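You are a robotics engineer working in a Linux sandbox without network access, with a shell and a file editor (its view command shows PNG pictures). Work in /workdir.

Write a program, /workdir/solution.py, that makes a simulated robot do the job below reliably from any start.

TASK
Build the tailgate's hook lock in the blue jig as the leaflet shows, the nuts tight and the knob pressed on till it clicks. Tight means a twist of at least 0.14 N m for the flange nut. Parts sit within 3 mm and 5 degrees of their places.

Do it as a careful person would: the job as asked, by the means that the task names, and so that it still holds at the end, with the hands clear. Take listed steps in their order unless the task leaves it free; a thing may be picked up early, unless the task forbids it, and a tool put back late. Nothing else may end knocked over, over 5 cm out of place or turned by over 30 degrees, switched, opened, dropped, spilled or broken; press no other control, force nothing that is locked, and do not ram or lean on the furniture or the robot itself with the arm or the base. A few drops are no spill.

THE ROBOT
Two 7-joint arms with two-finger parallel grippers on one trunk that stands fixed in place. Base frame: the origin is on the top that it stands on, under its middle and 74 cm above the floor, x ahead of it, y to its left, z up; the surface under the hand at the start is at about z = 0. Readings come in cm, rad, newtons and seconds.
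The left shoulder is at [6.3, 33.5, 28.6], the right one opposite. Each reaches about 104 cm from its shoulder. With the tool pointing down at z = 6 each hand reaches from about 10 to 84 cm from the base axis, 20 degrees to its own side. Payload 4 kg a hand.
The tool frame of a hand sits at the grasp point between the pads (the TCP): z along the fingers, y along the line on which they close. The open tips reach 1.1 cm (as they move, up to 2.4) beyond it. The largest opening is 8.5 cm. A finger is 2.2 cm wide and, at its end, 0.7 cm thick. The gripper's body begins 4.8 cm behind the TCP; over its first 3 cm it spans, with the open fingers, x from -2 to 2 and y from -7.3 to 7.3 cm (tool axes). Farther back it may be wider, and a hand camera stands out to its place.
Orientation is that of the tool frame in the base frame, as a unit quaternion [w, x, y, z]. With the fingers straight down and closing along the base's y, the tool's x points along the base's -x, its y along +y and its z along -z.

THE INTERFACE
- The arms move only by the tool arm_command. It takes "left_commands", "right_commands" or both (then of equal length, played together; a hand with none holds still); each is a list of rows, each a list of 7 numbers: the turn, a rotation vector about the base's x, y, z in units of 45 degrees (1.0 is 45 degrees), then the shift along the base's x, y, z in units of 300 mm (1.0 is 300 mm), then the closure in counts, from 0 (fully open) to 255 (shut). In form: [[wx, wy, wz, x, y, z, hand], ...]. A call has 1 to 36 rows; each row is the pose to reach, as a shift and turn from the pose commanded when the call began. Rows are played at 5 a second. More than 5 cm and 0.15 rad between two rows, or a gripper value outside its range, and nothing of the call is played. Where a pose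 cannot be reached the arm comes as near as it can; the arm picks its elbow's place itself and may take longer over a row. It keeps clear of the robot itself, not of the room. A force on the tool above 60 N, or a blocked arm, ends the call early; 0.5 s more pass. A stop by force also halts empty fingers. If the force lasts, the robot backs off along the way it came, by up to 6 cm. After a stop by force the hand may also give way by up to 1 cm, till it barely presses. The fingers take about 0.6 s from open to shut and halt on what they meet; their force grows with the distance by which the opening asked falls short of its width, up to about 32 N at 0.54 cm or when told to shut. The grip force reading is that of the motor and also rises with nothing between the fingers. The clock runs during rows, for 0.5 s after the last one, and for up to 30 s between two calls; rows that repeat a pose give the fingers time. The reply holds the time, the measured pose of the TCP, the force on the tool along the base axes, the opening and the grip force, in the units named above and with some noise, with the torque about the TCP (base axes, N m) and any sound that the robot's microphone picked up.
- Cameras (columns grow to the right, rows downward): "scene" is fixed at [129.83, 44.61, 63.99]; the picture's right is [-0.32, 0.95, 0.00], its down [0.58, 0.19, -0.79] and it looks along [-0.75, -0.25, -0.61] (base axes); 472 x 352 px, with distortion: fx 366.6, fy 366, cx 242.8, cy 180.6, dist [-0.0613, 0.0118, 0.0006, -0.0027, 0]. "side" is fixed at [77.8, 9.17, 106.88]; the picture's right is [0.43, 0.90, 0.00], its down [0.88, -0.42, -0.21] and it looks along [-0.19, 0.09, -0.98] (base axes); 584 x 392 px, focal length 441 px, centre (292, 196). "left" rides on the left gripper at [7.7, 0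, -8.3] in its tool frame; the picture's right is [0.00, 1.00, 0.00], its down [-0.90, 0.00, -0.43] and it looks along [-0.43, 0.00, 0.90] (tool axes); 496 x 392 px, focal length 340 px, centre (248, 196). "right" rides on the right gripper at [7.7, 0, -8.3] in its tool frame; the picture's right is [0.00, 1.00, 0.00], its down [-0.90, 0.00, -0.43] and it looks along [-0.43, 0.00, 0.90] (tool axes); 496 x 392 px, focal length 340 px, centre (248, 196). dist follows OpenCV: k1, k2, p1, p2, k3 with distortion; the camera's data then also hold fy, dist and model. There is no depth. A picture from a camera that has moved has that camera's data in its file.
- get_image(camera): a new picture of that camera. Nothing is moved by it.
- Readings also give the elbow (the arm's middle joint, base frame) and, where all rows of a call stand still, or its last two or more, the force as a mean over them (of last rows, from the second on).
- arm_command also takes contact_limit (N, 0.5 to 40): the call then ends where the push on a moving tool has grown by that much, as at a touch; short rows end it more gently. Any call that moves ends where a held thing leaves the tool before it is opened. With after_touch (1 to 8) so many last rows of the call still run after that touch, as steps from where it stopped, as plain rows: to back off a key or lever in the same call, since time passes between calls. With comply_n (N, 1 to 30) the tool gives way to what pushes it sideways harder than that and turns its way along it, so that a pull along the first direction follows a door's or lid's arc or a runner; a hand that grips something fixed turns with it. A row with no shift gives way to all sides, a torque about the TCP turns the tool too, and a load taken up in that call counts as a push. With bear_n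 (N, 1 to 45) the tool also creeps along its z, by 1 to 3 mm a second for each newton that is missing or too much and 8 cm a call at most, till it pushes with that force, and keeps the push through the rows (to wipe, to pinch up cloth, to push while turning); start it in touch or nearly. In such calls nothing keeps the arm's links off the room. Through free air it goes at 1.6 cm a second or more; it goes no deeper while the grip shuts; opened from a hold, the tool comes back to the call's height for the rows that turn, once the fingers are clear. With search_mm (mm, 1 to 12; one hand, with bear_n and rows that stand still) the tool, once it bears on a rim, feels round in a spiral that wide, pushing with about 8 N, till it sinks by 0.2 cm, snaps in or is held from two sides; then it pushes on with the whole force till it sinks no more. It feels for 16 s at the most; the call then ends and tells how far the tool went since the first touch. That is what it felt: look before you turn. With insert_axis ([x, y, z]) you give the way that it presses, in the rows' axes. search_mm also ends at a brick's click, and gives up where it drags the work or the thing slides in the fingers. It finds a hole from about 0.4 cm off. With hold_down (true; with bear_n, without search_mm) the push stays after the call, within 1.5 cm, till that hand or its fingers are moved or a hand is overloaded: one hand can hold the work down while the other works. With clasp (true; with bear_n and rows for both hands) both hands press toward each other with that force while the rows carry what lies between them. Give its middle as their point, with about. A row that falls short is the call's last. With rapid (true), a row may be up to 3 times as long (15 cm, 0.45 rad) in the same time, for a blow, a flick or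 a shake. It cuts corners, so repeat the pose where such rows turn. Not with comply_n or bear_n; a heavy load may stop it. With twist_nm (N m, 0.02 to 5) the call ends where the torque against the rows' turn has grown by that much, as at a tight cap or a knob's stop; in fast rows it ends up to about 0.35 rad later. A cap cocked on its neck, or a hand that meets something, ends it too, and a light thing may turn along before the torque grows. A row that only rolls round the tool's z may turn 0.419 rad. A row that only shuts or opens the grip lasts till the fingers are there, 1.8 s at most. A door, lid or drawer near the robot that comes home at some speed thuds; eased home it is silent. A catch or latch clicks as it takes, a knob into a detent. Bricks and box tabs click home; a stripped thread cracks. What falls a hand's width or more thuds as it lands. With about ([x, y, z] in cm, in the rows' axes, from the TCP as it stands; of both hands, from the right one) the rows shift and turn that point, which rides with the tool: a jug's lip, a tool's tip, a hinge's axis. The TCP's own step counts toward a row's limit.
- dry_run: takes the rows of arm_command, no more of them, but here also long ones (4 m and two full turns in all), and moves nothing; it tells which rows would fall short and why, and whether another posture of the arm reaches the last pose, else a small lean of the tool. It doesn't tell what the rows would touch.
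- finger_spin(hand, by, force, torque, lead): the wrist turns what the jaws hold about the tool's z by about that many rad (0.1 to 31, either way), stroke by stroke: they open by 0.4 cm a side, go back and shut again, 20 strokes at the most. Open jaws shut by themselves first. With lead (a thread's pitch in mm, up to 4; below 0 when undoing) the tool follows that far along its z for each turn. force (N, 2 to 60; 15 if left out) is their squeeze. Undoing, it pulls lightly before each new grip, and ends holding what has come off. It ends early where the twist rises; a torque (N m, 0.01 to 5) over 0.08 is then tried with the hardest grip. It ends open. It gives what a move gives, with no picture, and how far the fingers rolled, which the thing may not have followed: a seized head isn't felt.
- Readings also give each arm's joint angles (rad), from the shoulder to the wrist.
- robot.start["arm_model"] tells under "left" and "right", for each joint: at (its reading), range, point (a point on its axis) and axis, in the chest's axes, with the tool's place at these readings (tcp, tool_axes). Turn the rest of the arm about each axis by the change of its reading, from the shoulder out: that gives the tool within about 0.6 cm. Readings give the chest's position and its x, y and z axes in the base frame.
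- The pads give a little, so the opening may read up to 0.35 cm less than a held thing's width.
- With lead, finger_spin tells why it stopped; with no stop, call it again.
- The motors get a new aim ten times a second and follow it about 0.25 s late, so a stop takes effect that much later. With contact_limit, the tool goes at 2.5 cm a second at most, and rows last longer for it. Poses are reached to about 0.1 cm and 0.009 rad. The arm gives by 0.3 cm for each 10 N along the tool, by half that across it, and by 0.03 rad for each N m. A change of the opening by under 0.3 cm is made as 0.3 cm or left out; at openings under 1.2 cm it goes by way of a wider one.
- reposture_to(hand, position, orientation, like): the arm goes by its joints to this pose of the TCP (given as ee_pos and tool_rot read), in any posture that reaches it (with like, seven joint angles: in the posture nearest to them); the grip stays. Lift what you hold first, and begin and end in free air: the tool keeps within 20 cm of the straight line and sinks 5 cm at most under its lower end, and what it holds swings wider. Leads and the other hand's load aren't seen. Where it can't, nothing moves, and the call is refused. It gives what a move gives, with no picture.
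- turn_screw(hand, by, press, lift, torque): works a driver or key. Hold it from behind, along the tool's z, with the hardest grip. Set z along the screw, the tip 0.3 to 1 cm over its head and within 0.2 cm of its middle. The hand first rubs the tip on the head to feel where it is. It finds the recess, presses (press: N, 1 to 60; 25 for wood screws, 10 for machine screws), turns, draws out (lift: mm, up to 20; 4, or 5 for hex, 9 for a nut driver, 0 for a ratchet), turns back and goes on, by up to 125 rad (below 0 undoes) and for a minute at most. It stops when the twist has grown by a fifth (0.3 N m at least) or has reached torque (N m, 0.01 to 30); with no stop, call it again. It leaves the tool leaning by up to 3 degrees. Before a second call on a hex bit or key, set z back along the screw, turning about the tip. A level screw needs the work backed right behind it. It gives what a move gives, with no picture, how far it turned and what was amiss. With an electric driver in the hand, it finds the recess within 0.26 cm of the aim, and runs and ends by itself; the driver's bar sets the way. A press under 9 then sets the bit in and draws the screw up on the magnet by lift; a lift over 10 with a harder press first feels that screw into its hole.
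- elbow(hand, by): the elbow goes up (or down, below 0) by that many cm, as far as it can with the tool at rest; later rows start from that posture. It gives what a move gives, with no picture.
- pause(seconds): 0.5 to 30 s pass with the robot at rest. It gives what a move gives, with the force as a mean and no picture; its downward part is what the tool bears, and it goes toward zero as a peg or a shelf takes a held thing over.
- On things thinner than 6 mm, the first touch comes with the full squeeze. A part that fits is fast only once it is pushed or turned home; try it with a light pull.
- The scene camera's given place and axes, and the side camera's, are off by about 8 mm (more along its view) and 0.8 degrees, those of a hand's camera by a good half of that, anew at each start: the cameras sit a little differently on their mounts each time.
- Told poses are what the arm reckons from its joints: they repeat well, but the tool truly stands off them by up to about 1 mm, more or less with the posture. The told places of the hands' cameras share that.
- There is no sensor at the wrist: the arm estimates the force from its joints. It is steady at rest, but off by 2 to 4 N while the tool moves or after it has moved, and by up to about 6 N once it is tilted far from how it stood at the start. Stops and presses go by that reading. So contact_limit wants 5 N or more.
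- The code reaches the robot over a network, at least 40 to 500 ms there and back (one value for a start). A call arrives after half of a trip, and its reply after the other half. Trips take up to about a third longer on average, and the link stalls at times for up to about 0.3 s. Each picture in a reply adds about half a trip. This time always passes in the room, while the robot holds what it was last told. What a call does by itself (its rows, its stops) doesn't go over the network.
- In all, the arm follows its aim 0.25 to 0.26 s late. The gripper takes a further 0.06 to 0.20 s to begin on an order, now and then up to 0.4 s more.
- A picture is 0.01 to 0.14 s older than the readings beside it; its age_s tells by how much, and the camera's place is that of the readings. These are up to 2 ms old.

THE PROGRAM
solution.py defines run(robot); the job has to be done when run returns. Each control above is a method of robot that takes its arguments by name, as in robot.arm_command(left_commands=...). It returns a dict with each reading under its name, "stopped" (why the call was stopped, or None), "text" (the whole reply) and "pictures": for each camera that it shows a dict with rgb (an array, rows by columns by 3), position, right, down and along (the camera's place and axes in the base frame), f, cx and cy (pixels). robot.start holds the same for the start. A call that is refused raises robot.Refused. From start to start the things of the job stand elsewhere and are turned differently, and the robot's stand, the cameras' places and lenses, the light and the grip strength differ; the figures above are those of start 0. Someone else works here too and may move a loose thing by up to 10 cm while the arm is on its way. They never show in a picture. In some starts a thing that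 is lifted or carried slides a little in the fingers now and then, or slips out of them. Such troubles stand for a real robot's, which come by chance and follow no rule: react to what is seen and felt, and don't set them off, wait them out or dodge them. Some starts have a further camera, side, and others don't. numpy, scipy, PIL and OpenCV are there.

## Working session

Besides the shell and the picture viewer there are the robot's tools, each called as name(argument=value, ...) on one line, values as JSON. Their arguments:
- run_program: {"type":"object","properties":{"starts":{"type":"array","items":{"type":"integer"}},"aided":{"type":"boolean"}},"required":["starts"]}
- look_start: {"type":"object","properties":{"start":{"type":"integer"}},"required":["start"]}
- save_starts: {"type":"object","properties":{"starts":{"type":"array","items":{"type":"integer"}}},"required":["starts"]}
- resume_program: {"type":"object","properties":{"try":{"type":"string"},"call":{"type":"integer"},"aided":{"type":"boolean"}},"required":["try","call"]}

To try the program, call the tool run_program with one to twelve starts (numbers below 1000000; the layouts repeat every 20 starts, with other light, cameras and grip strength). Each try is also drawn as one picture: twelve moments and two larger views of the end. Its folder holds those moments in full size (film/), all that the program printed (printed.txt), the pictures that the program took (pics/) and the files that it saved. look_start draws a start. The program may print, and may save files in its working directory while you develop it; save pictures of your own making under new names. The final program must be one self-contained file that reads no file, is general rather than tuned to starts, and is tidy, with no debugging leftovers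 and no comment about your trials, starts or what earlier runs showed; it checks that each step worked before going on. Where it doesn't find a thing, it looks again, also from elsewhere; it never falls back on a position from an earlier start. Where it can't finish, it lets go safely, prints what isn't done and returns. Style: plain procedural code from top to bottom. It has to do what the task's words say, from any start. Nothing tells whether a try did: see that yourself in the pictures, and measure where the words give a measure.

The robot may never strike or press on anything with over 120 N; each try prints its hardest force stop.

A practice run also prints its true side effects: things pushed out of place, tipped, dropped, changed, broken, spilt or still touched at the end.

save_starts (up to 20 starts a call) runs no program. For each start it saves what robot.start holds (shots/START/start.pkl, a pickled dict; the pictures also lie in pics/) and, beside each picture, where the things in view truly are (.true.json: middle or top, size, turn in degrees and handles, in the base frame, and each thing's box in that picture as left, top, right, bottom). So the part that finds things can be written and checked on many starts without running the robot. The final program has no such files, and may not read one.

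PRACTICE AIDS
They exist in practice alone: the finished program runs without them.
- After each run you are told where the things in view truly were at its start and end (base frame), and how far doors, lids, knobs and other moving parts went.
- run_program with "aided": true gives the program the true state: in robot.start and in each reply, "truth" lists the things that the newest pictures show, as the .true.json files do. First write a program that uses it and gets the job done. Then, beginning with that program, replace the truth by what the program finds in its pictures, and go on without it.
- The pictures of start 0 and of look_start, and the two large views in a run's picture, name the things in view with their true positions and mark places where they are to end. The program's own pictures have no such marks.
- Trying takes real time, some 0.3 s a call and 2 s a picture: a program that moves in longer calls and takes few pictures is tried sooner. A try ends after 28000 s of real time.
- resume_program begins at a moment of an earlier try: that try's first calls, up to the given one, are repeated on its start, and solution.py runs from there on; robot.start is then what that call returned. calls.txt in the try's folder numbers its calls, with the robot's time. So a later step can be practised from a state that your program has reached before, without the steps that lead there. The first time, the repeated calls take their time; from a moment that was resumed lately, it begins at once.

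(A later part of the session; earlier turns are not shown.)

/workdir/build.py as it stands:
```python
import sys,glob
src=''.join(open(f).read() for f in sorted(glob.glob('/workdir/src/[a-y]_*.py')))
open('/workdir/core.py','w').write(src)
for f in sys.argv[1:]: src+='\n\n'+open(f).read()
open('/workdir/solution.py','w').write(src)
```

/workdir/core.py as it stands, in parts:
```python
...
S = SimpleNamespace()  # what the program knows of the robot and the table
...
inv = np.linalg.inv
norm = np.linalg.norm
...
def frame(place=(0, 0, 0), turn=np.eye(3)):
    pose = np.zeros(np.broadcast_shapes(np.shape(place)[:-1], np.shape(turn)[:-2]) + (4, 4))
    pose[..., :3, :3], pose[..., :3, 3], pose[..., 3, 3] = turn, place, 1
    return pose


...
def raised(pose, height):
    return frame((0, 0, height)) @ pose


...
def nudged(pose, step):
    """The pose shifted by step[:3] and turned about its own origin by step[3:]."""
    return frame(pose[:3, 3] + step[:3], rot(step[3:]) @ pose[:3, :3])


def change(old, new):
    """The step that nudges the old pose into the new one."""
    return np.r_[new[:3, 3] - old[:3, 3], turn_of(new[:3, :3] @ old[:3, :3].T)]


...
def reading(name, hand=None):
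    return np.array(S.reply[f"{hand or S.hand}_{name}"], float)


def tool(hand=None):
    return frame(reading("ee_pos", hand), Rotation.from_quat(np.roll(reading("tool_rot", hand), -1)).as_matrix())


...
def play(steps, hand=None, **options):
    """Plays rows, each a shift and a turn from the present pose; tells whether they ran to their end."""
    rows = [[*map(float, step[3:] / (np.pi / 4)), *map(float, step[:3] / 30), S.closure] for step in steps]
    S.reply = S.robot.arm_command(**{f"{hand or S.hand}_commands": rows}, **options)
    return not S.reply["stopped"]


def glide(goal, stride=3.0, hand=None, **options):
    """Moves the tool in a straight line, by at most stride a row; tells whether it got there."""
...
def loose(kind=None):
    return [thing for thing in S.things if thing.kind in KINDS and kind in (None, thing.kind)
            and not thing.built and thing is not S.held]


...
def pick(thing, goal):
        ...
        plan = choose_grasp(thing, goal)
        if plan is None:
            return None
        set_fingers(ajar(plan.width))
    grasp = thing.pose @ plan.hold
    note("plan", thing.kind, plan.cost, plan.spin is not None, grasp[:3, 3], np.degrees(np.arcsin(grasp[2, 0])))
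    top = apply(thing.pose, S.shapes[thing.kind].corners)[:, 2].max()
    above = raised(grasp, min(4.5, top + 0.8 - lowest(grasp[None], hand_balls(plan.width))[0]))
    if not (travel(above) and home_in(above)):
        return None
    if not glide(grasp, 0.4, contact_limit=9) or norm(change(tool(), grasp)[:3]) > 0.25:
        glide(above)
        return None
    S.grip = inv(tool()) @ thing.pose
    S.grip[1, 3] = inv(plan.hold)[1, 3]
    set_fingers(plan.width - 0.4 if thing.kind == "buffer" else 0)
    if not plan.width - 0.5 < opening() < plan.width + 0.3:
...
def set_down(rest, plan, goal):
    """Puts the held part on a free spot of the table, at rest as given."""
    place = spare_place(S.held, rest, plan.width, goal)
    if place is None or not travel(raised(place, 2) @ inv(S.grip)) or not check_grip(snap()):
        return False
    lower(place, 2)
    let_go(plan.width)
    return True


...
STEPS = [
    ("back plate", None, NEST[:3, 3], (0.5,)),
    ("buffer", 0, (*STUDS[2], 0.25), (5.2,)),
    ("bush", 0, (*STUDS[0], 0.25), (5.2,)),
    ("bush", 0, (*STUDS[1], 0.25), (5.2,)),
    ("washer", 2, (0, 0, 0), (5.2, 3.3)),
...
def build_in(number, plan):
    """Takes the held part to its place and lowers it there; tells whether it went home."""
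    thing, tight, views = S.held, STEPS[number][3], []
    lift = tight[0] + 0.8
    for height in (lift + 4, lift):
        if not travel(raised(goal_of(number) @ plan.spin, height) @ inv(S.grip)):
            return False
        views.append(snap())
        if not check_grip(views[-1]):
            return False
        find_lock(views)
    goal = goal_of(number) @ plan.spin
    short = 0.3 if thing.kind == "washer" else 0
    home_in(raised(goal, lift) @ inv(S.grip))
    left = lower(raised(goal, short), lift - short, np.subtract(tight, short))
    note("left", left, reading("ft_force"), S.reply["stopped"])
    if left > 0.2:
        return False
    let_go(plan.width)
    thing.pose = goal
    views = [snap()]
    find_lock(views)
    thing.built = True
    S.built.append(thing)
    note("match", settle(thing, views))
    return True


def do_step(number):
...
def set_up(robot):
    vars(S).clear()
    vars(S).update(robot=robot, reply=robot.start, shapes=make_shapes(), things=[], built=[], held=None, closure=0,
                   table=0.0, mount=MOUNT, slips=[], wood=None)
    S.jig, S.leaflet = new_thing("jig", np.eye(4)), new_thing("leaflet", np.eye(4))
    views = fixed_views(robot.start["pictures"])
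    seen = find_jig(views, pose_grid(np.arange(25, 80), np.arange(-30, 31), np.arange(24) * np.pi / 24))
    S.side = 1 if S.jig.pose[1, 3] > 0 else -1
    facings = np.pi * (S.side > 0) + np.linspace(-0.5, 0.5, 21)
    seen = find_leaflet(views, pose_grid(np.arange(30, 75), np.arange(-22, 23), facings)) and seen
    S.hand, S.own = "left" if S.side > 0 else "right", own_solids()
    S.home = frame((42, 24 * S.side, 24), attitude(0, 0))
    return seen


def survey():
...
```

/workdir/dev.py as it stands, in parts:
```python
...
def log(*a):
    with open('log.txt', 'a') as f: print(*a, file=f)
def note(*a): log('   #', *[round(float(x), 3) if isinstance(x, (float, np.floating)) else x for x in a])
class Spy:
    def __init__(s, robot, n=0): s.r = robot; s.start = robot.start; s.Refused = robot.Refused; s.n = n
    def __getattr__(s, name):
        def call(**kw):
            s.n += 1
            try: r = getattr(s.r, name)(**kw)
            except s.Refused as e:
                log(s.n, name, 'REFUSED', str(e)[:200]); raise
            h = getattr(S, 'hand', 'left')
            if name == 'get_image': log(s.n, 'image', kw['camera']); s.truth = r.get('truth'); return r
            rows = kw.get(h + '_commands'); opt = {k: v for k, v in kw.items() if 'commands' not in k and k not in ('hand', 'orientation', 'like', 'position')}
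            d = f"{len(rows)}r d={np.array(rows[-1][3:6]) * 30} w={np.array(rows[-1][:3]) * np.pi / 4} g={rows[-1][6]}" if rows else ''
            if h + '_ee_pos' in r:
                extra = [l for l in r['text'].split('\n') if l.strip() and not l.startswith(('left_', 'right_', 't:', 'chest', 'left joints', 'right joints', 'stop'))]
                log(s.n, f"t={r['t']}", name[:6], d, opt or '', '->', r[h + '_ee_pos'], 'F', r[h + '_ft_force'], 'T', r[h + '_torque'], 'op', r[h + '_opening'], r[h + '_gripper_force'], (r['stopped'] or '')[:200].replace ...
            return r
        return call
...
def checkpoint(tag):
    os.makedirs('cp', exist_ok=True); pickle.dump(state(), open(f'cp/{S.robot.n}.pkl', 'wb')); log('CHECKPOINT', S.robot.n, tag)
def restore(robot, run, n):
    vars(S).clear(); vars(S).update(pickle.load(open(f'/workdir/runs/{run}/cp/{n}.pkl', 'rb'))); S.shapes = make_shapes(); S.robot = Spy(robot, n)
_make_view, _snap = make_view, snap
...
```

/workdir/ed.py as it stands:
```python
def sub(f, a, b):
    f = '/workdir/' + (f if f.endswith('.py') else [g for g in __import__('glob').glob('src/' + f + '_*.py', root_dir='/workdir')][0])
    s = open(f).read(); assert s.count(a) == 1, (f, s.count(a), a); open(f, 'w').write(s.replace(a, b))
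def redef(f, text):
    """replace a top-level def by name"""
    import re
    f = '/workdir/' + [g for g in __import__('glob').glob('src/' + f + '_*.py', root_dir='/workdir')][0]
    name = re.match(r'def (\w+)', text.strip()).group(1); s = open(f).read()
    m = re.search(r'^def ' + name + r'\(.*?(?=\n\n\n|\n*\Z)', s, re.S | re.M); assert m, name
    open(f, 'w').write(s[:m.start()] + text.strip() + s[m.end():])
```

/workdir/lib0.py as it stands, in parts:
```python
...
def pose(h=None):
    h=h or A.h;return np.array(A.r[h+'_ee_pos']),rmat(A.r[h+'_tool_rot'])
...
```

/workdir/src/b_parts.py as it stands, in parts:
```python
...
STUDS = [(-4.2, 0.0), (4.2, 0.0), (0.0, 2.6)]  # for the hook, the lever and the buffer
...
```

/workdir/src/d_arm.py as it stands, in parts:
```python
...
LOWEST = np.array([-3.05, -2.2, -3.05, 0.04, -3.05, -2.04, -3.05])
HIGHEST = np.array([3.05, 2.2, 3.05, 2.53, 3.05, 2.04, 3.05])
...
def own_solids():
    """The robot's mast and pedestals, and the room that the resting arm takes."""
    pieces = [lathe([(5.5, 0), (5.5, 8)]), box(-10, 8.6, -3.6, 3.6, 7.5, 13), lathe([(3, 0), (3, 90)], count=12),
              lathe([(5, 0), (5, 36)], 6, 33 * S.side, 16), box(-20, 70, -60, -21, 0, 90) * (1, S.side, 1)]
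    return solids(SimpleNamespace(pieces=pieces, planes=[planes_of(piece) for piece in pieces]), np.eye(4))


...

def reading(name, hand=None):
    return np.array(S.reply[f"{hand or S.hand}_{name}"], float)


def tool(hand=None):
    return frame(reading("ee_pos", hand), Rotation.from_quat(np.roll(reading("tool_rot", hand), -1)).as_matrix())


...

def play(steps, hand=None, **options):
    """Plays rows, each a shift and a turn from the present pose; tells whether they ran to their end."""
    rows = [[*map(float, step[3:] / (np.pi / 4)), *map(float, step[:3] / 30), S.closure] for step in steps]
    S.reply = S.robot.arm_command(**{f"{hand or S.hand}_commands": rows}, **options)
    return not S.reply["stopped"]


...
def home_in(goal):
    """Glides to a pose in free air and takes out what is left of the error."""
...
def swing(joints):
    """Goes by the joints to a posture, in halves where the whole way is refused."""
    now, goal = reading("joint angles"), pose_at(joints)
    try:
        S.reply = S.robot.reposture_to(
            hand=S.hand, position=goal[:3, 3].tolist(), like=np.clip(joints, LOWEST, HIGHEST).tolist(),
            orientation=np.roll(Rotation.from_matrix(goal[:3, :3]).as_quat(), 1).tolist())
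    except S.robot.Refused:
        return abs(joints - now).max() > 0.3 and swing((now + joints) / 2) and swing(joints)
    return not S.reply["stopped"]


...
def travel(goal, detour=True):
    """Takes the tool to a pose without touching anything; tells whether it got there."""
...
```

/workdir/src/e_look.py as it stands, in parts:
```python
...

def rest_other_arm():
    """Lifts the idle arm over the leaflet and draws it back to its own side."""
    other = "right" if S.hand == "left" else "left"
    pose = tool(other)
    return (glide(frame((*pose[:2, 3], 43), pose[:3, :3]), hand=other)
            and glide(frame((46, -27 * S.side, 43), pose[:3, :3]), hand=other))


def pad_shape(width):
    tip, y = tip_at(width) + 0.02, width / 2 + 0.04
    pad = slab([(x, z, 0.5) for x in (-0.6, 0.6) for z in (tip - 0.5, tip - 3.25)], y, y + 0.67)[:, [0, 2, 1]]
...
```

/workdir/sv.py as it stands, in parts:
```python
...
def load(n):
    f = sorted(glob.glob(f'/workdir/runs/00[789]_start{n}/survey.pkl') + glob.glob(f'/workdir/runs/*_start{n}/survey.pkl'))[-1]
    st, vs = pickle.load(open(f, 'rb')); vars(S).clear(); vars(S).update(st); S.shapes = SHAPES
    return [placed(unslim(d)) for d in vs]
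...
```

```bash
cd /workdir && python - <<'EOF'
from ed import *
sub('dev.py', "(r['stopped'] or '')[:200].replace('the commanded pose', 'cmd')", "short(r['stopped'] or '')")
sub('dev.py', "class Spy:", """def short(t):
    import re
    t = re.sub(r' \\((left|right) hand\\)', '', t).replace('the force on the tool changed by as much as was asked', 'TOUCH'); return re.sub('; the commanded pose.*', '', t)[:300]
class Spy:""")
EOF
cat > lg.sh <<'EOF'
#!/bin/bash
# lg.sh run from to
awk -v a=${2:-0} -v b=${3:-99999} '{ if ($1 ~ /^[0-9]+$/) n=$1; if (n>=a && n<=b) print }' /workdir/runs/$1/log.txt | grep -v ' image ' | sed -e 's/ w=\[[^]]*\]//; s/ T \[[^]]*\]//; s/ arm_co//; s/ | $//; s/  */ /g; s/contact_limit/cl/; s/ (right hand)//; s/ (left hand)//; s/the force on the tool changed.*/TOUCH/' | cut -c1-${4:-260}
EOF
chmod +x lg.sh; ./lg.sh 016_start12 57; ./lg.sh 016_start8 46 | grep '#\|TOUCH\|stop'
```

```text
57 t=100.6 2r d=[0. 0. 0.] g=254 -> [16.14, 2.72, 4.54] F [1.0, 0.0, -0.5] op 0.97 36.8 
58 t=102.6 7r d=[0. 0. 4.] g=254 -> [16.18, 2.74, 8.58] F [0.5, 0.0, -6.5] op 0.97 36.9 
 # grip back plate 0.858 [ 0.32 0.064 0.387 -0.003 0.143 -0.028] 0.97
60 t=106.5 repost -> [42.05, -23.98, 24.01] F [0.7, -0.1, -7.0] op 0.97 37.6 
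61 t=111.5 repost -> [49.96, -12.71, 10.81] F [-0.1, -0.6, -4.6] op 0.97 36.9 
 # grip back plate 0.842 [ 0.427 0.037 0.335 -0.003 0.158 -0.013] 0.97
 # lock [-0.013 0.009 -0.032 0. -0. -0.002]
63 t=113.8 2r d=[-0.043 0.28 -4.077] g=254 -> [49.94, -12.56, 6.65] F [0.3, -0.6, -4.8] op 0.97 37.0 
 # grip back plate 0.881 [ 0.135 0.014 0.085 -0.001 0.047 -0.005] 0.97
 # lock [-0.005 0.002 0.009 0. 0. -0.001]
65 t=115.1 1r d=[-0.047 0.23 0.065] g=254 -> [49.95, -12.32, 6.76] F [0.5, -0.7, -5.5] op 0.97 37.2 
66 t=116.7 1r d=[-0.057 -0.01 -0.045] g=254 -> [49.84, -12.33, 6.71] F [-0.2, -1.0, -6.2] op 0.97 36.7 
67 t=117.5 1r d=[ 0.053 -0. 0.005] g=254 -> [49.87, -12.28, 6.81] F [0.6, -0.8, -5.3] op 0.97 37.5 
68 t=121.0 14r d=[ 0.023 -0.05 -1.395] g=254 {'cl': 6} -> [49.87, -12.3, 5.48] F [-0.4, -0.4, -0.9] op 0.97 36.9 
 # left 0.078 [-0.4 -0.4 -0.9] None
69 t=123.0 2r d=[0. 0. 0.] g=201 -> [49.86, -12.34, 5.49] F [-0.1, -1.5, 0.3] op 1.81 0.1 
70 t=124.5 4r d=[0. 0. 5.078] g=201 -> [49.93, -12.26, 10.48] F [0.1, -1.0, -1.1] op 1.81 0.0 
 # lock [-0.026 -0.024 -0.015 0. 0. 0. ]
 # settle back plate [-0.016 -0.064 0.001 0. -0. 0.004]
 # match 0.866
CHECKPOINT 71 step 1 buffer
72 t=126.8 2r d=[0. 0. 0.] g=165 -> [49.9, -12.36, 10.48] F [0.8, -0.8, -2.7] op 3.0 0.0 
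73 t=134.4 repost -> [58.34, -3.65, 9.88] F [0.9, -0.6, -0.1] op 3.0 0.0 
75 t=135.8 3r d=[ 5.096 4.798 -0.047] g=165 -> [63.38, 1.22, 9.78] F [0.1, -0.6, -0.7] op 3.0 0.1 
 # review buffer 0.996 [60.918 -1.239 0.246] True
 # plan buffer 0.816 True [60.918 -1.239 3.872] -0.0
77 t=137.6 2r d=[-2.462 -2.459 -3.008] g=165 -> [60.97, -1.34, 6.82] F [0.6, 0.0, -0.4] op 3.0 0.1 
78 t=138.4 1r d=[-0.052 0.101 -0.048] g=165 -> [60.87, -1.21, 6.75] F [0.2, -0.9, -1.3] op 3.0 0.0 
79 t=139.3 1r d=[ 0.048 -0.029 0.022] g=165 -> [60.96, -1.25, 6.7] F [0.7, 0.5, -0.5] op 3.0 0.0 
80 t=140.1 1r d=[-0.042 0.011 0.072] g=165 -> [60.93, -1.23, 6.83] F [-0.3, -1.3, 0.3] op 3.0 0.1 
81 t=142.3 8r d=[-0.012 -0.009 -2.958] g=165 {'cl': 9} -> [60.91, -1.22, 3.87] F [-0.2, -0.5, -0.7] op 3.0 0.1 
82 t=143.6 2r d=[0. 0. 0.] g=201 -> [60.95, -1.25, 3.86] F [0.3, 0.3, -0.9] op 2.16 14.0 
83 t=145.6 7r d=[0. 0. 4.] g=201 -> [60.86, -1.22, 7.89] F [1.0, 0.0, -1.2] op 2.16 13.9 
 # grip buffer 0.819 [-0.032 -0.004 0. 0. -0.001 -0. ] 2.16
85 t=153.9 repost -> [50.0, -13.06, 15.0] F [1.1, 1.4, -1.8] op 2.16 13.7 
 # grip buffer 0.693 [ 0.003 0.007 0.001 -0. -0.001 0. ] 2.16
 # lock [ 0.012 0.032 0.021 0. -0. 0. ]
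87 t=155.3 2r d=[ 0.022 0.034 -3.975] g=201 -> [50.07, -12.98, 11.07] F [0.0, 0.3, -1.1] op 2.16 14.4 
 # grip buffer 0.657 [-0.044 0.002 0.078 -0. 0.017 -0. ] 2.16
 # lock [ 0.023 0.004 0.022 0. -0. 0. ]
89 t=156.6 1r d=[-0.028 0.064 0.054] g=201 -> [50.03, -13.02, 11.11] F [-0.1, -1.1, -0.6] op 2.16 13.9 
90 t=157.4 1r d=[0.012 0.104 0.014] g=201 -> [50.01, -12.9, 11.06] F [0.4, -0.9, -0.6] op 2.16 13.8 
91 t=158.2 1r d=[ 0.032 -0.016 0.064] g=201 -> [50.05, -12.89, 11.12] F [-1.2, 0.0, -0.8] op 2.16 14.1 
92 t=165.3 32r d=[-0.008 -0.026 -5.996] g=201 {'cl': 6} -> [50.05, -12.91, 5.19] F [0.3, -0.4, -0.6] op 2.16 13.4 
 # left 0.066 [ 0.3 -0.4 -0.6] None
93 t=166.5 2r d=[0. 0. 0.] g=165 -> [50.06, -12.9, 5.19] F [0.3, -0.4, -0.4] op 3.0 0.0 
94 t=167.7 3r d=[0. 0. 3.24] g=165 -> [49.92, -12.95, 8.47] F [-0.3, -0.6, -1.0] op 3.0 0.1 
 # lock [-0.011 0.022 0.028 -0. -0. 0. ]
 # settle buffer [ 0.013 0.016 0. -0. -0. 0.002]
 # match 0.92
CHECKPOINT 95 step 2 bush
96 t=170.5 2r d=[0. 0. 0.] g=183 -> [49.94, -12.94, 8.44] F [-0.3, -0.6, -1.1] op 2.39 0.1 
97 t=171.6 2r d=[0. 0. 3.] g=183 -> [50.03, -12.93, 11.45] F [0.5, -0.1, -2.1] op 2.39 0.2 
98 t=174.6 repost -> [51.51, -23.1, 11.41] F [1.4, -0.1, -1.2] op 2.39 0.1 
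99 t=175.4 1r d=[ 0.048 0.014 -1.928] g=183 -> [51.6, -23.12, 9.53] F [-0.6, 0.5, -0.5] op 2.39 0.0 
101 t=176.9 3r d=[ 3.893 -5.755 -0.048] g=183 -> [55.46, -28.89, 9.46] F [-0.9, -1.2, -0.9] op 2.39 0.0 
 # review washer stand 0.931 [ 52.096 -31.375 0.186] False
 # review bush 0.982 [ 53.566 -25.913 0.163] True
 # review washer 0.927 [ 54.867 -30.832 1.362] False
 # plan bush 1.219 True [ 53.566 -25.913 3.509] -0.0
103 t=178.6 2r d=[-1.894 2.977 -2.751] g=183 -> [53.55, -25.9, 6.69] F [1.2, 0.5, -0.9] op 2.39 0.1 
104 t=179.5 1r d=[ 0.016 -0.013 0.019] g=183 -> [53.57, -25.87, 6.68] F [1.1, -0.5, -1.2] op 2.39 0.0 
105 t=180.3 1r d=[-0.004 -0.043 0.029] g=183 -> [53.66, -25.91, 6.8] F [0.0, 0.7, -0.9] op 2.39 0.0 
106 t=181.1 1r d=[-0.094 -0.003 -0.091] g=183 -> [53.56, -25.9, 6.67] F [1.1, -1.3, 0.0] op 2.39 0.1 
107 t=183.4 8r d=[ 0.006 -0.013 -3.161] g=183 {'cl': 9} -> [53.56, -25.96, 3.51] F [-0.2, 0.7, -0.3] op 2.39 0.0 
108 t=184.6 2r d=[0. 0. 0.] g=254 -> [53.55, -25.97, 3.48] F [-0.6, 1.0, -0.1] op 1.6 36.5 
109 t=186.6 7r d=[0. 0. 4.] g=254 -> [53.53, -25.98, 7.56] F [-0.4, 0.1, -1.4] op 1.6 36.7 
 # grip bush 0.897 [-0.014 0.006 0. 0. -0.001 -0. ] 1.6
111 t=188.8 repost -> [45.8, -15.57, 14.81] F [0.6, -0.5, -1.8] op 1.6 36.6 
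 # grip bush 0.884 [-0.007 -0.003 0. 0. -0.001 -0. ] 1.6
 # lock [ 0.051 -0.004 0.04 -0. -0. 0.001]
113 t=190.1 2r d=[ 0.072 -0.07 -3.973] g=254 -> [45.84, -15.68, 10.82] F [-0.6, -0.9, -1.4] op 1.6 37.0 
 # grip bush 0.928 [-0. -0.001 0. -0. -0.001 -0. ] 1.6
 # lock [ 0.012 0.008 0.009 -0. -0. 0. ]
115 t=191.3 1r d=[0.041 0.043 0.026] g=254 -> [45.96, -15.73, 10.9] F [0.3, 0.4, -0.8] op 1.6 36.6 
116 t=192.1 1r d=[-0.079 0.093 -0.054] g=254 -> [45.88, -15.57, 10.85] F [0.9, 0.3, -0.7] op 1.6 36.9 
117 t=192.9 1r d=[ 0.001 -0.067 -0.004] g=254 -> [45.83, -15.68, 10.83] F [0.8, -0.5, -1.8] op 1.6 36.9 
118 t=197.3 32r d=[ 0.051 0.043 -5.984] g=254 {'cl': 6} -> [45.92, -15.59, 8.15] F [-0.3, -0.3, 1.3] op 1.6 36.7 stopped in row 18: TOUCH
 # left 3.304 [-0.3 -0.3 1.3] stopped in row 18: TOUCH
CHECKPOINT 118 end
 # review back plate 0.978 [80.939 1.315 0.046] True
 # plan back plate 1.725 True [82.693 2.208 4.572] 39.999
 # grip back plate 0.844 [-0.008 0.024 0.023 0.003 0.006 -0.006] 0.95
 # grip back plate 0.916 [ 0.053 0.013 0.079 0.016 0.026 -0.015] 0.95
 # lock [ 0.053 -0.039 0.009 -0. -0. -0.001]
 # grip back plate 0.883 [ 0.006 -0.002 -0.005 0. 0.001 -0. ] 0.95
 # lock [-0.003 -0.002 0.012 -0. -0. 0. ]
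 # left 0.11 [-1.4 1. -1.1] None
 # lock [-0.029 0.004 0.003 0. -0. -0. ]
 # settle back plate [-0.036 0.016 0. 0. 0. 0.004]
 # match 0.979
 # review collar 0.974 [18.806 23.504 0.008] False
 # review buffer 0.948 [11.907 19.25 -0.014] True
 # plan buffer 1.919 True [12.136 18.71 3.553] -24.0
 # grip buffer 0.765 [-0.042 0.013 0.001 0. -0. -0. ] 2.17
 # grip buffer 0.764 [-0.022 -0.009 0. 0. -0. -0. ] 2.17
 # lock [ 0.005 0.036 -0.012 -0. 0. 0.001]
 # grip buffer 0.777 [ 0.003 -0.002 0.001 -0. -0. 0. ] 2.17
 # lock [ 0.009 0.004 0.04 -0. 0. 0.001]
 # left 0.014 [-0.2 0. -0.8] None
 # lock [-0.011 0.015 0.014 0. 0. -0.001]
 # settle buffer [-0.041 -0.003 0. 0. -0. -0.001]
 # match 0.887
 # review pin block 0.858 [21.887 32.998 0.03 ] False
 # review bush 0.969 [29.182 28.176 -0.01 ] True
 # review nut 0.942 [27.197 23.464 0.03 ] False
 # review link pin 0.944 [21.984 32.999 2.521] False
 # review link pin 0.944 [27.493 32.998 2.514] False
 # plan bush 1.654 True [29.223 28.041 3.312] 8.0
 # grip bush 0.889 [ 0.041 0.009 0.001 0. -0.001 0. ] 1.56
 # grip bush 0.938 [ 0.008 -0.004 -0. 0. -0.002 0. ] 1.56
 # lock [-0.005 -0.042 -0.015 -0. 0. 0. ]
 # grip bush 0.922 [-0.001 -0.003 -0. 0. -0.001 0. ] 1.56
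 # lock [-0.004 -0.005 -0.004 -0. 0. -0. ]
 # left 0.078 [ 0.7 0.3 -0.2] None
 # lock [-0.003 0.023 -0.006 -0. 0. 0. ]
 # settle bush [ 0.08 0.054 0. 0. 0. -0.001]
 # match 0.938
 # review bush 0.978 [13.48 5.297 0.045] True
 # plan bush 1.286 True [13.48 5.297 3.691] -0.0
 # grip bush 0.788 [-0.005 -0.012 0.041 -0. -0.015 0. ] 1.6
 # grip bush 0.946 [-0.001 -0.011 0. -0. 0. -0. ] 1.6
 # lock [ 0.051 -0.017 0.013 0. 0. 0. ]
 # grip bush 0.932 [ 0.002 0.004 0. -0. 0. -0. ] 1.6
 # lock [-0.004 0.009 0.012 0. 0. 0.001]
144 t=266.6 32r d=[-0.087 -0.088 -6.025] g=254 {'cl': 6} -> [45.82, 15.65, 8.36] F [0.0, 1.4, -1.5] op 1.6 28.8 stopped in row 18: TOUCH
 # left 3.365 [ 0. 1.4 -1.5] stopped in row 18: TOUCH
```

```bash
cd /workdir && cat > x_exp.py <<'EOF'
def run(robot):
    restore(robot, '016_start12', 118)
    p = tool(); print(p[:3, 3])
    for k, off in enumerate(((0, 0), (.08, 0), (-.08, 0), (0, .08), (0, -.08))):
        if k:
            glide(frame(p[:3, 3] + (0, 0, .6), p[:3, :3]), .4); glide(frame(p[:3, 3] + (*off, .5), p[:3, :3]), .4)
            print(k, glide(frame(p[:3, 3] + (*off, -.5), p[:3, :3]), .08, contact_limit=6), tool()[:3, 3], reading('ft_force'))
        t0 = S.reply['t']
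        play(np.zeros((2, 6)), bear_n=9, search_mm=2, insert_axis=[0, 0, -1]); print(S.reply['t'] - t0, tool()[:3, 3], reading('ft_force'), S.reply['stopped'], S.reply['text'].split('chest axes')[-1][60:])
EOF
python build.py dev.py x_exp.py
```

```text
(no output)
```

resume_program(try="016_start12", call=118, aided=true)

```text
start 12: the program ran to its end; ended at 277 s after 17 calls; force stops 0; side effects: hl bush0 is still touched; picture: runs/017_start12/film.png
truly, at the start (base frame, cm): back plate middle [14.2, 0.6, 2.8], turned -62.0 degrees; lock hook middle [22.8, -28.0, 0.5], turned 33.0 degrees; lock lever middle [31.6, -7.0, 1.4], turned 60.0 degrees; link bar middle [37.8, -31.1, 0.4], turned 81.0 degrees; pivot bush middle [53.5, -26.1, 1.7], turned -173.0 degrees; thrust washer middle [49.0, -31.5, 1.4], turned 0.0 degrees; spacer collar middle [98.9, -7.8, 0.9], turned -48.0 degrees; link pin middle [72.5, -33.0, 3.9], turned 0.0 degrees; pivot bush middle [76.8, -28.0, 1.7], turned -122.0 degrees; thrust washer middle [54.8, -31.0, 1.4], turned 1.0 degrees; spacer collar middle [79.8, -23.5, 0.9], turned 58.0 degrees; link pin middle [78.0, -33.0, 3.9], turned 0.0 degrees; rubber buffer middle [60.9, -1.3, 1.7], turned 156.0 degrees; cover plate middle [85.5, -8.3, 1.2], turned -118.0 degrees; safety pin middle [65.2, -30.2, 0.8], turned -153.0 degrees; flange nut middle [70.8, -10.3, 0.7], turned 91.0 degrees
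truly, at the end (base frame, cm): back plate middle [50.8, -15.8, 3.8], turned 0.0 degrees; lock hook middle [22.8, -28.0, 0.5], turned 33.0 degrees; lock lever middle [31.6, -7.0, 1.4], turned 60.0 degrees; link bar middle [37.8, -31.1, 0.4], turned 81.0 degrees; pivot bush middle [45.8, -15.6, 3.0], turned 180.0 degrees; thrust washer middle [49.0, -31.5, 1.4], turned 0.0 degrees; spacer collar middle [98.9, -7.8, 0.9], turned -48.0 degrees; link pin middle [72.5, -33.0, 3.9], turned 0.0 degrees; pivot bush middle [76.8, -28.0, 1.7], turned -122.0 degrees; thrust washer middle [54.8, -31.0, 1.4], turned 1.0 degrees; spacer collar middle [79.8, -23.5, 0.9], turned 58.0 degrees; link pin middle [78.0, -33.0, 3.9], turned 0.0 degrees; rubber buffer middle [50.0, -13.1, 3.0], turned -68.0 degrees; cover plate middle [85.5, -8.3, 1.2], turned -118.0 degrees; safety pin middle [65.2, -30.2, 0.8], turned -153.0 degrees; flange nut middle [70.8, -10.3, 0.7], turned 91.0 degrees
[ 45.92 -15.59   8.15]
7.299999999999983 [ 45.75 -15.62   4.76] [-0.7  0.4 -0.2] stopped in row 2 (right hand): it sank and bears again, or is held from two sides; the commanded pose is now the measured one d in row 2 (right hand): it sank and bears again, or is held from two sides; the commanded pose is now the measured one
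1 False [ 45.95 -15.62   8.14] [-1.9  0.2  0. ]
6.0 [ 45.95 -15.53   4.75] [-0.4 -0.6 -1. ] stopped in row 2 (right hand): it sank and bears again, or is held from two sides; the commanded pose is now the measured one d in row 2 (right hand): it sank and bears again, or is held from two sides; the commanded pose is now the measured one
2 True [ 45.88 -15.56   7.7 ] [ 0.8  0.2 -1.5]
18.80000000000001 [ 45.83 -15.53   4.73] [-3.9  1.2  6.7] None 
3 False [ 45.98 -15.56   8.16] [-0.7  0.7  0.3]
15.700000000000017 [ 45.81 -15.57   4.71] [-0.5  0.1  0.9] stopped in row 2 (right hand): it sank and bears again, or is held from two sides; the commanded pose is now the measured one d in row 2 (right hand): it sank and bears again, or is held from two sides; the commanded pose is now the measured one
4 False [ 45.93 -15.65   8.12] [-0.3 -1.2  0.7]
5.2000000000000455 [ 45.87 -15.5    4.73] [ 1.1 -0.4  0.6] stopped in row 2 (right hand): it sank and bears again, or is held from two sides; the commanded pose is now the measured one d in row 2 (right hand): it sank and bears again, or is held from two sides; the commanded pose is now the measured one
```

```bash
cd /workdir && head -3 runs/017_start12/calls.txt | cut -c1-200; tail -3 runs/017_start12/calls.txt | cut -c1-200; tail -2 runs/017_start12/log.txt | cut -c1-100; ls runs/016_start8/cp runs/016_start12/cp
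cat > x_run.py <<'EOF'
def run(robot):
    if robot.start['t'] > 0:
        def gap(c):
            r = pickle.load(open(f'/workdir/runs/{c[0]}/cp/{c[1]}.pkl', 'rb'))['reply']
            return sum(norm(np.subtract(r[h + '_joint angles'], robot.start[h + '_joint angles'])) for h in ('left', 'right')) if 'left_joint angles' in robot.start else abs(r['t'] - robot.start['t'])
        c = min([l.split() for l in open('/workdir/resume.txt') if l.strip()], key=gap); restore(robot, c[0], int(c[1])); print('resumed', c, round(gap(c), 3))
    else:
        set_up(Spy(robot)); print(survey(), len(loose()))
    try:
        for number in range(len(S.built), LAST_STEP):
            checkpoint(f'step {number} {STEPS[number][0]}')
            if not do_step(number): print('failed', number); break
    except Exception: traceback.print_exc(); log(traceback.format_exc())
    checkpoint('end'); print(len(S.built), S.reply['t'], time.process_time())
LAST_STEP = 14
EOF
printf '016_start12 95\n016_start8 120\n' > resume.txt; grep CHECK runs/016_start8/log.txt
```

```text
1 4.9 s arm_command
2 7.1 s arm_command
3 10.7 s reposture_to
133 268.5 s arm_command
134 271.4 s arm_command
135 276.6 s arm_command
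134 t=271.4 arm_co 13r d=[ 0.02 -0.07 -0.98] w=[ 0.004  0.001 -0.   ] g=254 {'contact_limit': 6} -> 
135 t=276.6 arm_co 2r d=[0. 0. 0.] w=[0. 0. 0.] g=254 {'bear_n': 9, 'search_mm': 2, 'insert_axis': [
runs/016_start12/cp:
118.pkl
46.pkl
71.pkl
95.pkl

runs/016_start8/cp:
122.pkl
144.pkl
46.pkl
72.pkl
96.pkl
CHECKPOINT 46 step 0 back plate
CHECKPOINT 72 step 1 buffer
CHECKPOINT 96 step 2 bush
CHECKPOINT 122 step 3 bush
CHECKPOINT 144 end
```

```bash
cd /workdir && python - <<'EOF'
from ed import *
redef('d', '''
def play(steps, **options):
    """Plays rows, each a shift and a turn from the present aim; tells whether they ran to their end."""
    rows = [[*map(float, step[3:] / (np.pi / 4)), *map(float, step[:3] / 30), S.closure] for step in steps]
    aim = nudged(S.aim, steps[-1])
    ran = take(S.robot.arm_command(**{f"{S.hand}_commands": rows}, **options))
    error = change(aim, tool())
    if ran and "bear_n" not in options and norm(error[:3]) < 0.3 and norm(error[3:]) < 0.03:
        S.aim = nudged(aim, 0.3 * error)  # the joints move in steps, so the tool scatters round its aim
    return ran
''')
sub('d', 'def play(', '''def take(reply):
    """Keeps the reply to a move; tells whether the move ran to its end."""
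    S.reply = reply
    S.aim = tool()
    return not reply["stopped"]


def play(''')
redef('d', '''
def glide(goal, stride=3.0, **options):
    """Moves the tool in a straight line, by at most stride a row; tells whether it got there."""
    while True:
        step = change(S.aim, goal)
        rows = int(max(norm(step[:3]) / stride, norm(step[3:]) / 0.12)) + 1
        if not play([step * k / rows for k in range(1, min(rows, 36) + 1)], **options):
            return False
        if rows <= 36:
            return True
''')
s = open('src/d_arm.py').read()
import re
s = re.sub(r'def home_in.*?\n\n\n', '', s, flags=re.S, count=1); open('src/d_arm.py', 'w').write(s)
sub('d', '''        S.reply = S.robot.reposture_to(
            hand=S.hand, position=goal[:3, 3].tolist(), like=np.clip(joints, LOWEST, HIGHEST).tolist(),
            orientation=np.roll(Rotation.from_matrix(goal[:3, :3]).as_quat(), 1).tolist())
    except S.robot.Refused:
        return abs(joints - now).max() > 0.3 and swing((now + joints) / 2) and swing(joints)
    return not S.reply["stopped"]
''', '''        return take(S.robot.reposture_to(
            hand=S.hand, position=goal[:3, 3].tolist(), like=np.clip(joints, LOWEST, HIGHEST).tolist(),
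            orientation=np.roll(Rotation.from_matrix(goal[:3, :3]).as_quat(), 1).tolist()))
    except S.robot.Refused:
        return abs(joints - now).max() > 0.3 and swing((now + joints) / 2) and swing(joints)
''')
sub('d', '''def reading(name, hand=None):
    return np.array(S.reply[f"{hand or S.hand}_{name}"], float)


def tool(hand=None):
    return frame(reading("ee_pos", hand), Rotation.from_quat(np.roll(reading("tool_rot", hand), -1)).as_matrix())
''', '''def reading(name):
    return np.array(S.reply[f"{S.hand}_{name}"], float)


def tool():
    return frame(reading("ee_pos"), Rotation.from_quat(np.roll(reading("tool_rot"), -1)).as_matrix())
''')
redef('e', '''
def rest_other_arm():
    """Lifts the idle arm over the leaflet and draws it back to its own side; then takes up the working arm."""
    S.hand = "right" if S.side > 0 else "left"
    S.aim = start = tool()
    rested = all(glide(frame((x, y, 43), start[:3, :3])) for x, y in (start[:2, 3], (46, -27 * S.side)))
    S.hand = "left" if S.side > 0 else "right"
    S.aim = tool()
    return rested
''')
sub('r', '''    S.hand, S.own = "left" if S.side > 0 else "right", own_solids()''', '''    S.own = own_solids()''')
sub('h', "    if not (travel(above) and home_in(above)):", "    if not travel(above):")
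redef('h', '''
def lower(goal, tight=()):
    """Lowers the held part to its goal, slowly where it threads on, and feels for the way where it sticks.

    Gives the height that is left.
    """
    def left():
        return (tool() @ S.grip)[2, 3] - goal[2, 3]

    for _ in range(len(tight) + 2):
        heights, down = [], left()
        while down > -0.05:
            down = max(-0.05, down - (0.08 if any(-0.3 < down - level < 0.5 for level in (*tight, 0)) else 0.3))
            heights.append(down)
        for first in range(0, len(heights), 36):
            steps = [change(S.aim, raised(goal, down) @ inv(S.grip)) for down in heights[first:first + 36]]
            if not play(steps, contact_limit=6):
                break
        stuck = left()
        if stuck < 0.2 or not tight:
            break
        note("stuck", stuck)
        play(np.zeros((2, 6)), bear_n=9, search_mm=2, insert_axis=[0, 0, -1])
        if left() < 0.2 or left() > stuck - 0.25:
            break
        goal = frame((*(tool() @ S.grip)[:2, 3], goal[2, 3]), goal[:3, :3])
    return left()
''')
sub('h', "    lower(place, 2)", "    lower(place)")
sub('i', '''    home_in(raised(goal, lift) @ inv(S.grip))
    left = lower(raised(goal, short), lift - short, np.subtract(tight, short))''', '''    glide(raised(goal, lift) @ inv(S.grip))
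    left = lower(raised(goal, short), list(np.subtract(tight, short)))''')
sub('i', '''(*STUDS[2], 0.25), (5.2,)''', '''(*STUDS[2], 0.25), (5.2, 3.3)''')
sub('i', '''(*STUDS[0], 0.25), (5.2,)''', '''(*STUDS[0], 0.25), (5.2, 3.3)''')
sub('i', '''(*STUDS[1], 0.25), (5.2,)''', '''(*STUDS[1], 0.25), (5.2, 3.3)''')
sub('dev.py', "S.robot = Spy(robot, n)", "S.robot = Spy(robot, n); S.aim = getattr(S, 'aim', tool())")
EOF
printf '016_start12 95\n016_start8 122\n' > resume.txt; python build.py dev.py x_run.py
```

```text
(no output)
```

resume_program(try="016_start12", call=95, aided=true)

```text
start 12: the program ran to its end; ended at 210 s after 28 calls; force stops 0; side effects: none; picture: runs/018_start12/film.png
truly, at the start (base frame, cm): back plate middle [14.2, 0.6, 2.8], turned -62.0 degrees; lock hook middle [22.8, -28.0, 0.5], turned 33.0 degrees; lock lever middle [31.6, -7.0, 1.4], turned 60.0 degrees; link bar middle [37.8, -31.1, 0.4], turned 81.0 degrees; pivot bush middle [53.5, -26.1, 1.7], turned -173.0 degrees; thrust washer middle [49.0, -31.5, 1.4], turned 0.0 degrees; spacer collar middle [98.9, -7.8, 0.9], turned -48.0 degrees; link pin middle [72.5, -33.0, 3.9], turned 0.0 degrees; pivot bush middle [76.8, -28.0, 1.7], turned -122.0 degrees; thrust washer middle [54.8, -31.0, 1.4], turned 1.0 degrees; spacer collar middle [79.8, -23.5, 0.9], turned 58.0 degrees; link pin middle [78.0, -33.0, 3.9], turned 0.0 degrees; rubber buffer middle [60.9, -1.3, 1.7], turned 156.0 degrees; cover plate middle [85.5, -8.3, 1.2], turned -118.0 degrees; safety pin middle [65.2, -30.2, 0.8], turned -153.0 degrees; flange nut middle [70.8, -10.3, 0.7], turned 91.0 degrees
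truly, at the end (base frame, cm): back plate middle [50.8, -15.9, 3.8], turned 0.0 degrees; lock hook middle [22.8, -28.0, 0.5], turned 33.0 degrees; lock lever middle [31.6, -7.0, 1.4], turned 60.0 degrees; link bar middle [37.8, -31.1, 0.4], turned 81.0 degrees; pivot bush middle [45.9, -15.7, 3.0], turned -171.0 degrees; thrust washer middle [49.0, -31.5, 1.4], turned 0.0 degrees; spacer collar middle [98.9, -7.8, 0.9], turned -48.0 degrees; link pin middle [72.5, -33.0, 3.9], turned 0.0 degrees; pivot bush middle [76.8, -28.0, 1.7], turned -122.0 degrees; thrust washer middle [54.8, -31.0, 1.4], turned 1.0 degrees; spacer collar middle [79.8, -23.5, 0.9], turned 58.0 degrees; link pin middle [78.0, -33.0, 3.9], turned 0.0 degrees; rubber buffer middle [50.0, -13.1, 3.0], turned -68.0 degrees; cover plate middle [85.5, -8.3, 1.2], turned -118.0 degrees; safety pin middle [65.2, -30.2, 0.8], turned -153.0 degrees; flange nut middle [70.8, -10.3, 0.7], turned 91.0 degrees
resumed ['016_start12', '95'] 0.0
failed 3
3 210.2 5.539486828
```

resume_program(try="016_start8", call=122, aided=true)

```text
start 8: the program ran to its end; ended at 686 s after 234 calls; force stops 0; side effects: none; picture: runs/019_start8/film.png
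truly, at the start (base frame, cm): back plate middle [81.0, 0.5, 2.8], turned -74.0 degrees; lock hook middle [78.1, 19.4, 0.5], turned 141.0 degrees; lock lever middle [93.3, 25.5, 1.4], turned 158.0 degrees; link bar middle [62.2, 33.8, 0.4], turned 161.0 degrees; pivot bush middle [13.5, 5.3, 1.7], turned -13.0 degrees; thrust washer middle [51.0, 31.5, 1.4], turned 180.0 degrees; spacer collar middle [37.0, 35.9, 0.9], turned 124.0 degrees; pivot bush middle [29.2, 28.2, 1.7], turned -173.0 degrees; thrust washer middle [44.5, 32.0, 1.4], turned -176.0 degrees; spacer collar middle [18.8, 23.5, 0.9], turned 154.0 degrees; rubber buffer middle [11.9, 19.3, 1.7], turned -118.0 degrees; cover plate middle [24.3, 12.5, 1.2], turned -173.0 degrees; safety pin middle [20.1, -7.1, 0.8], turned 36.0 degrees; flange nut middle [6.7, 12.7, 0.7], turned -100.0 degrees; flange nut middle [23.7, 0.0, 0.7], turned 34.0 degrees; flange nut middle [27.2, 23.5, 0.7], turned -169.0 degrees
truly, at the end (base frame, cm): back plate middle [49.2, 15.9, 3.8], turned -180.0 degrees; lock hook middle [58.0, 16.4, 2.2], turned 179.0 degrees; lock lever middle [42.3, 17.0, 3.1], turned 180.0 degrees; link bar middle [50.0, 18.9, 3.1], turned -179.0 degrees; pivot bush middle [45.8, 15.8, 3.0], turned 24.0 degrees; thrust washer middle [45.8, 15.7, 1.5], turned -131.0 degrees; spacer collar middle [54.1, 15.8, 3.6], turned 2.0 degrees; pivot bush middle [54.2, 15.8, 3.0], turned 1.0 degrees; thrust washer middle [54.2, 15.8, 1.5], turned -58.0 degrees; spacer collar middle [45.8, 15.8, 3.6], turned 58.0 degrees; rubber buffer middle [50.0, 13.2, 3.0], turned -140.0 degrees; cover plate middle [48.7, 16.2, 5.8], turned -180.0 degrees; safety pin middle [20.1, -7.1, 0.8], turned 36.0 degrees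; flange nut middle [6.7, 12.7, 0.7], turned -100.0 degrees; flange nut middle [23.7, 0.0, 0.7], turned 34.0 degrees; flange nut middle [27.2, 23.5, 0.7], turned -169.0 degrees
resumed ['016_start8', '122'] 0.002
14 685.6 31.665182706
```

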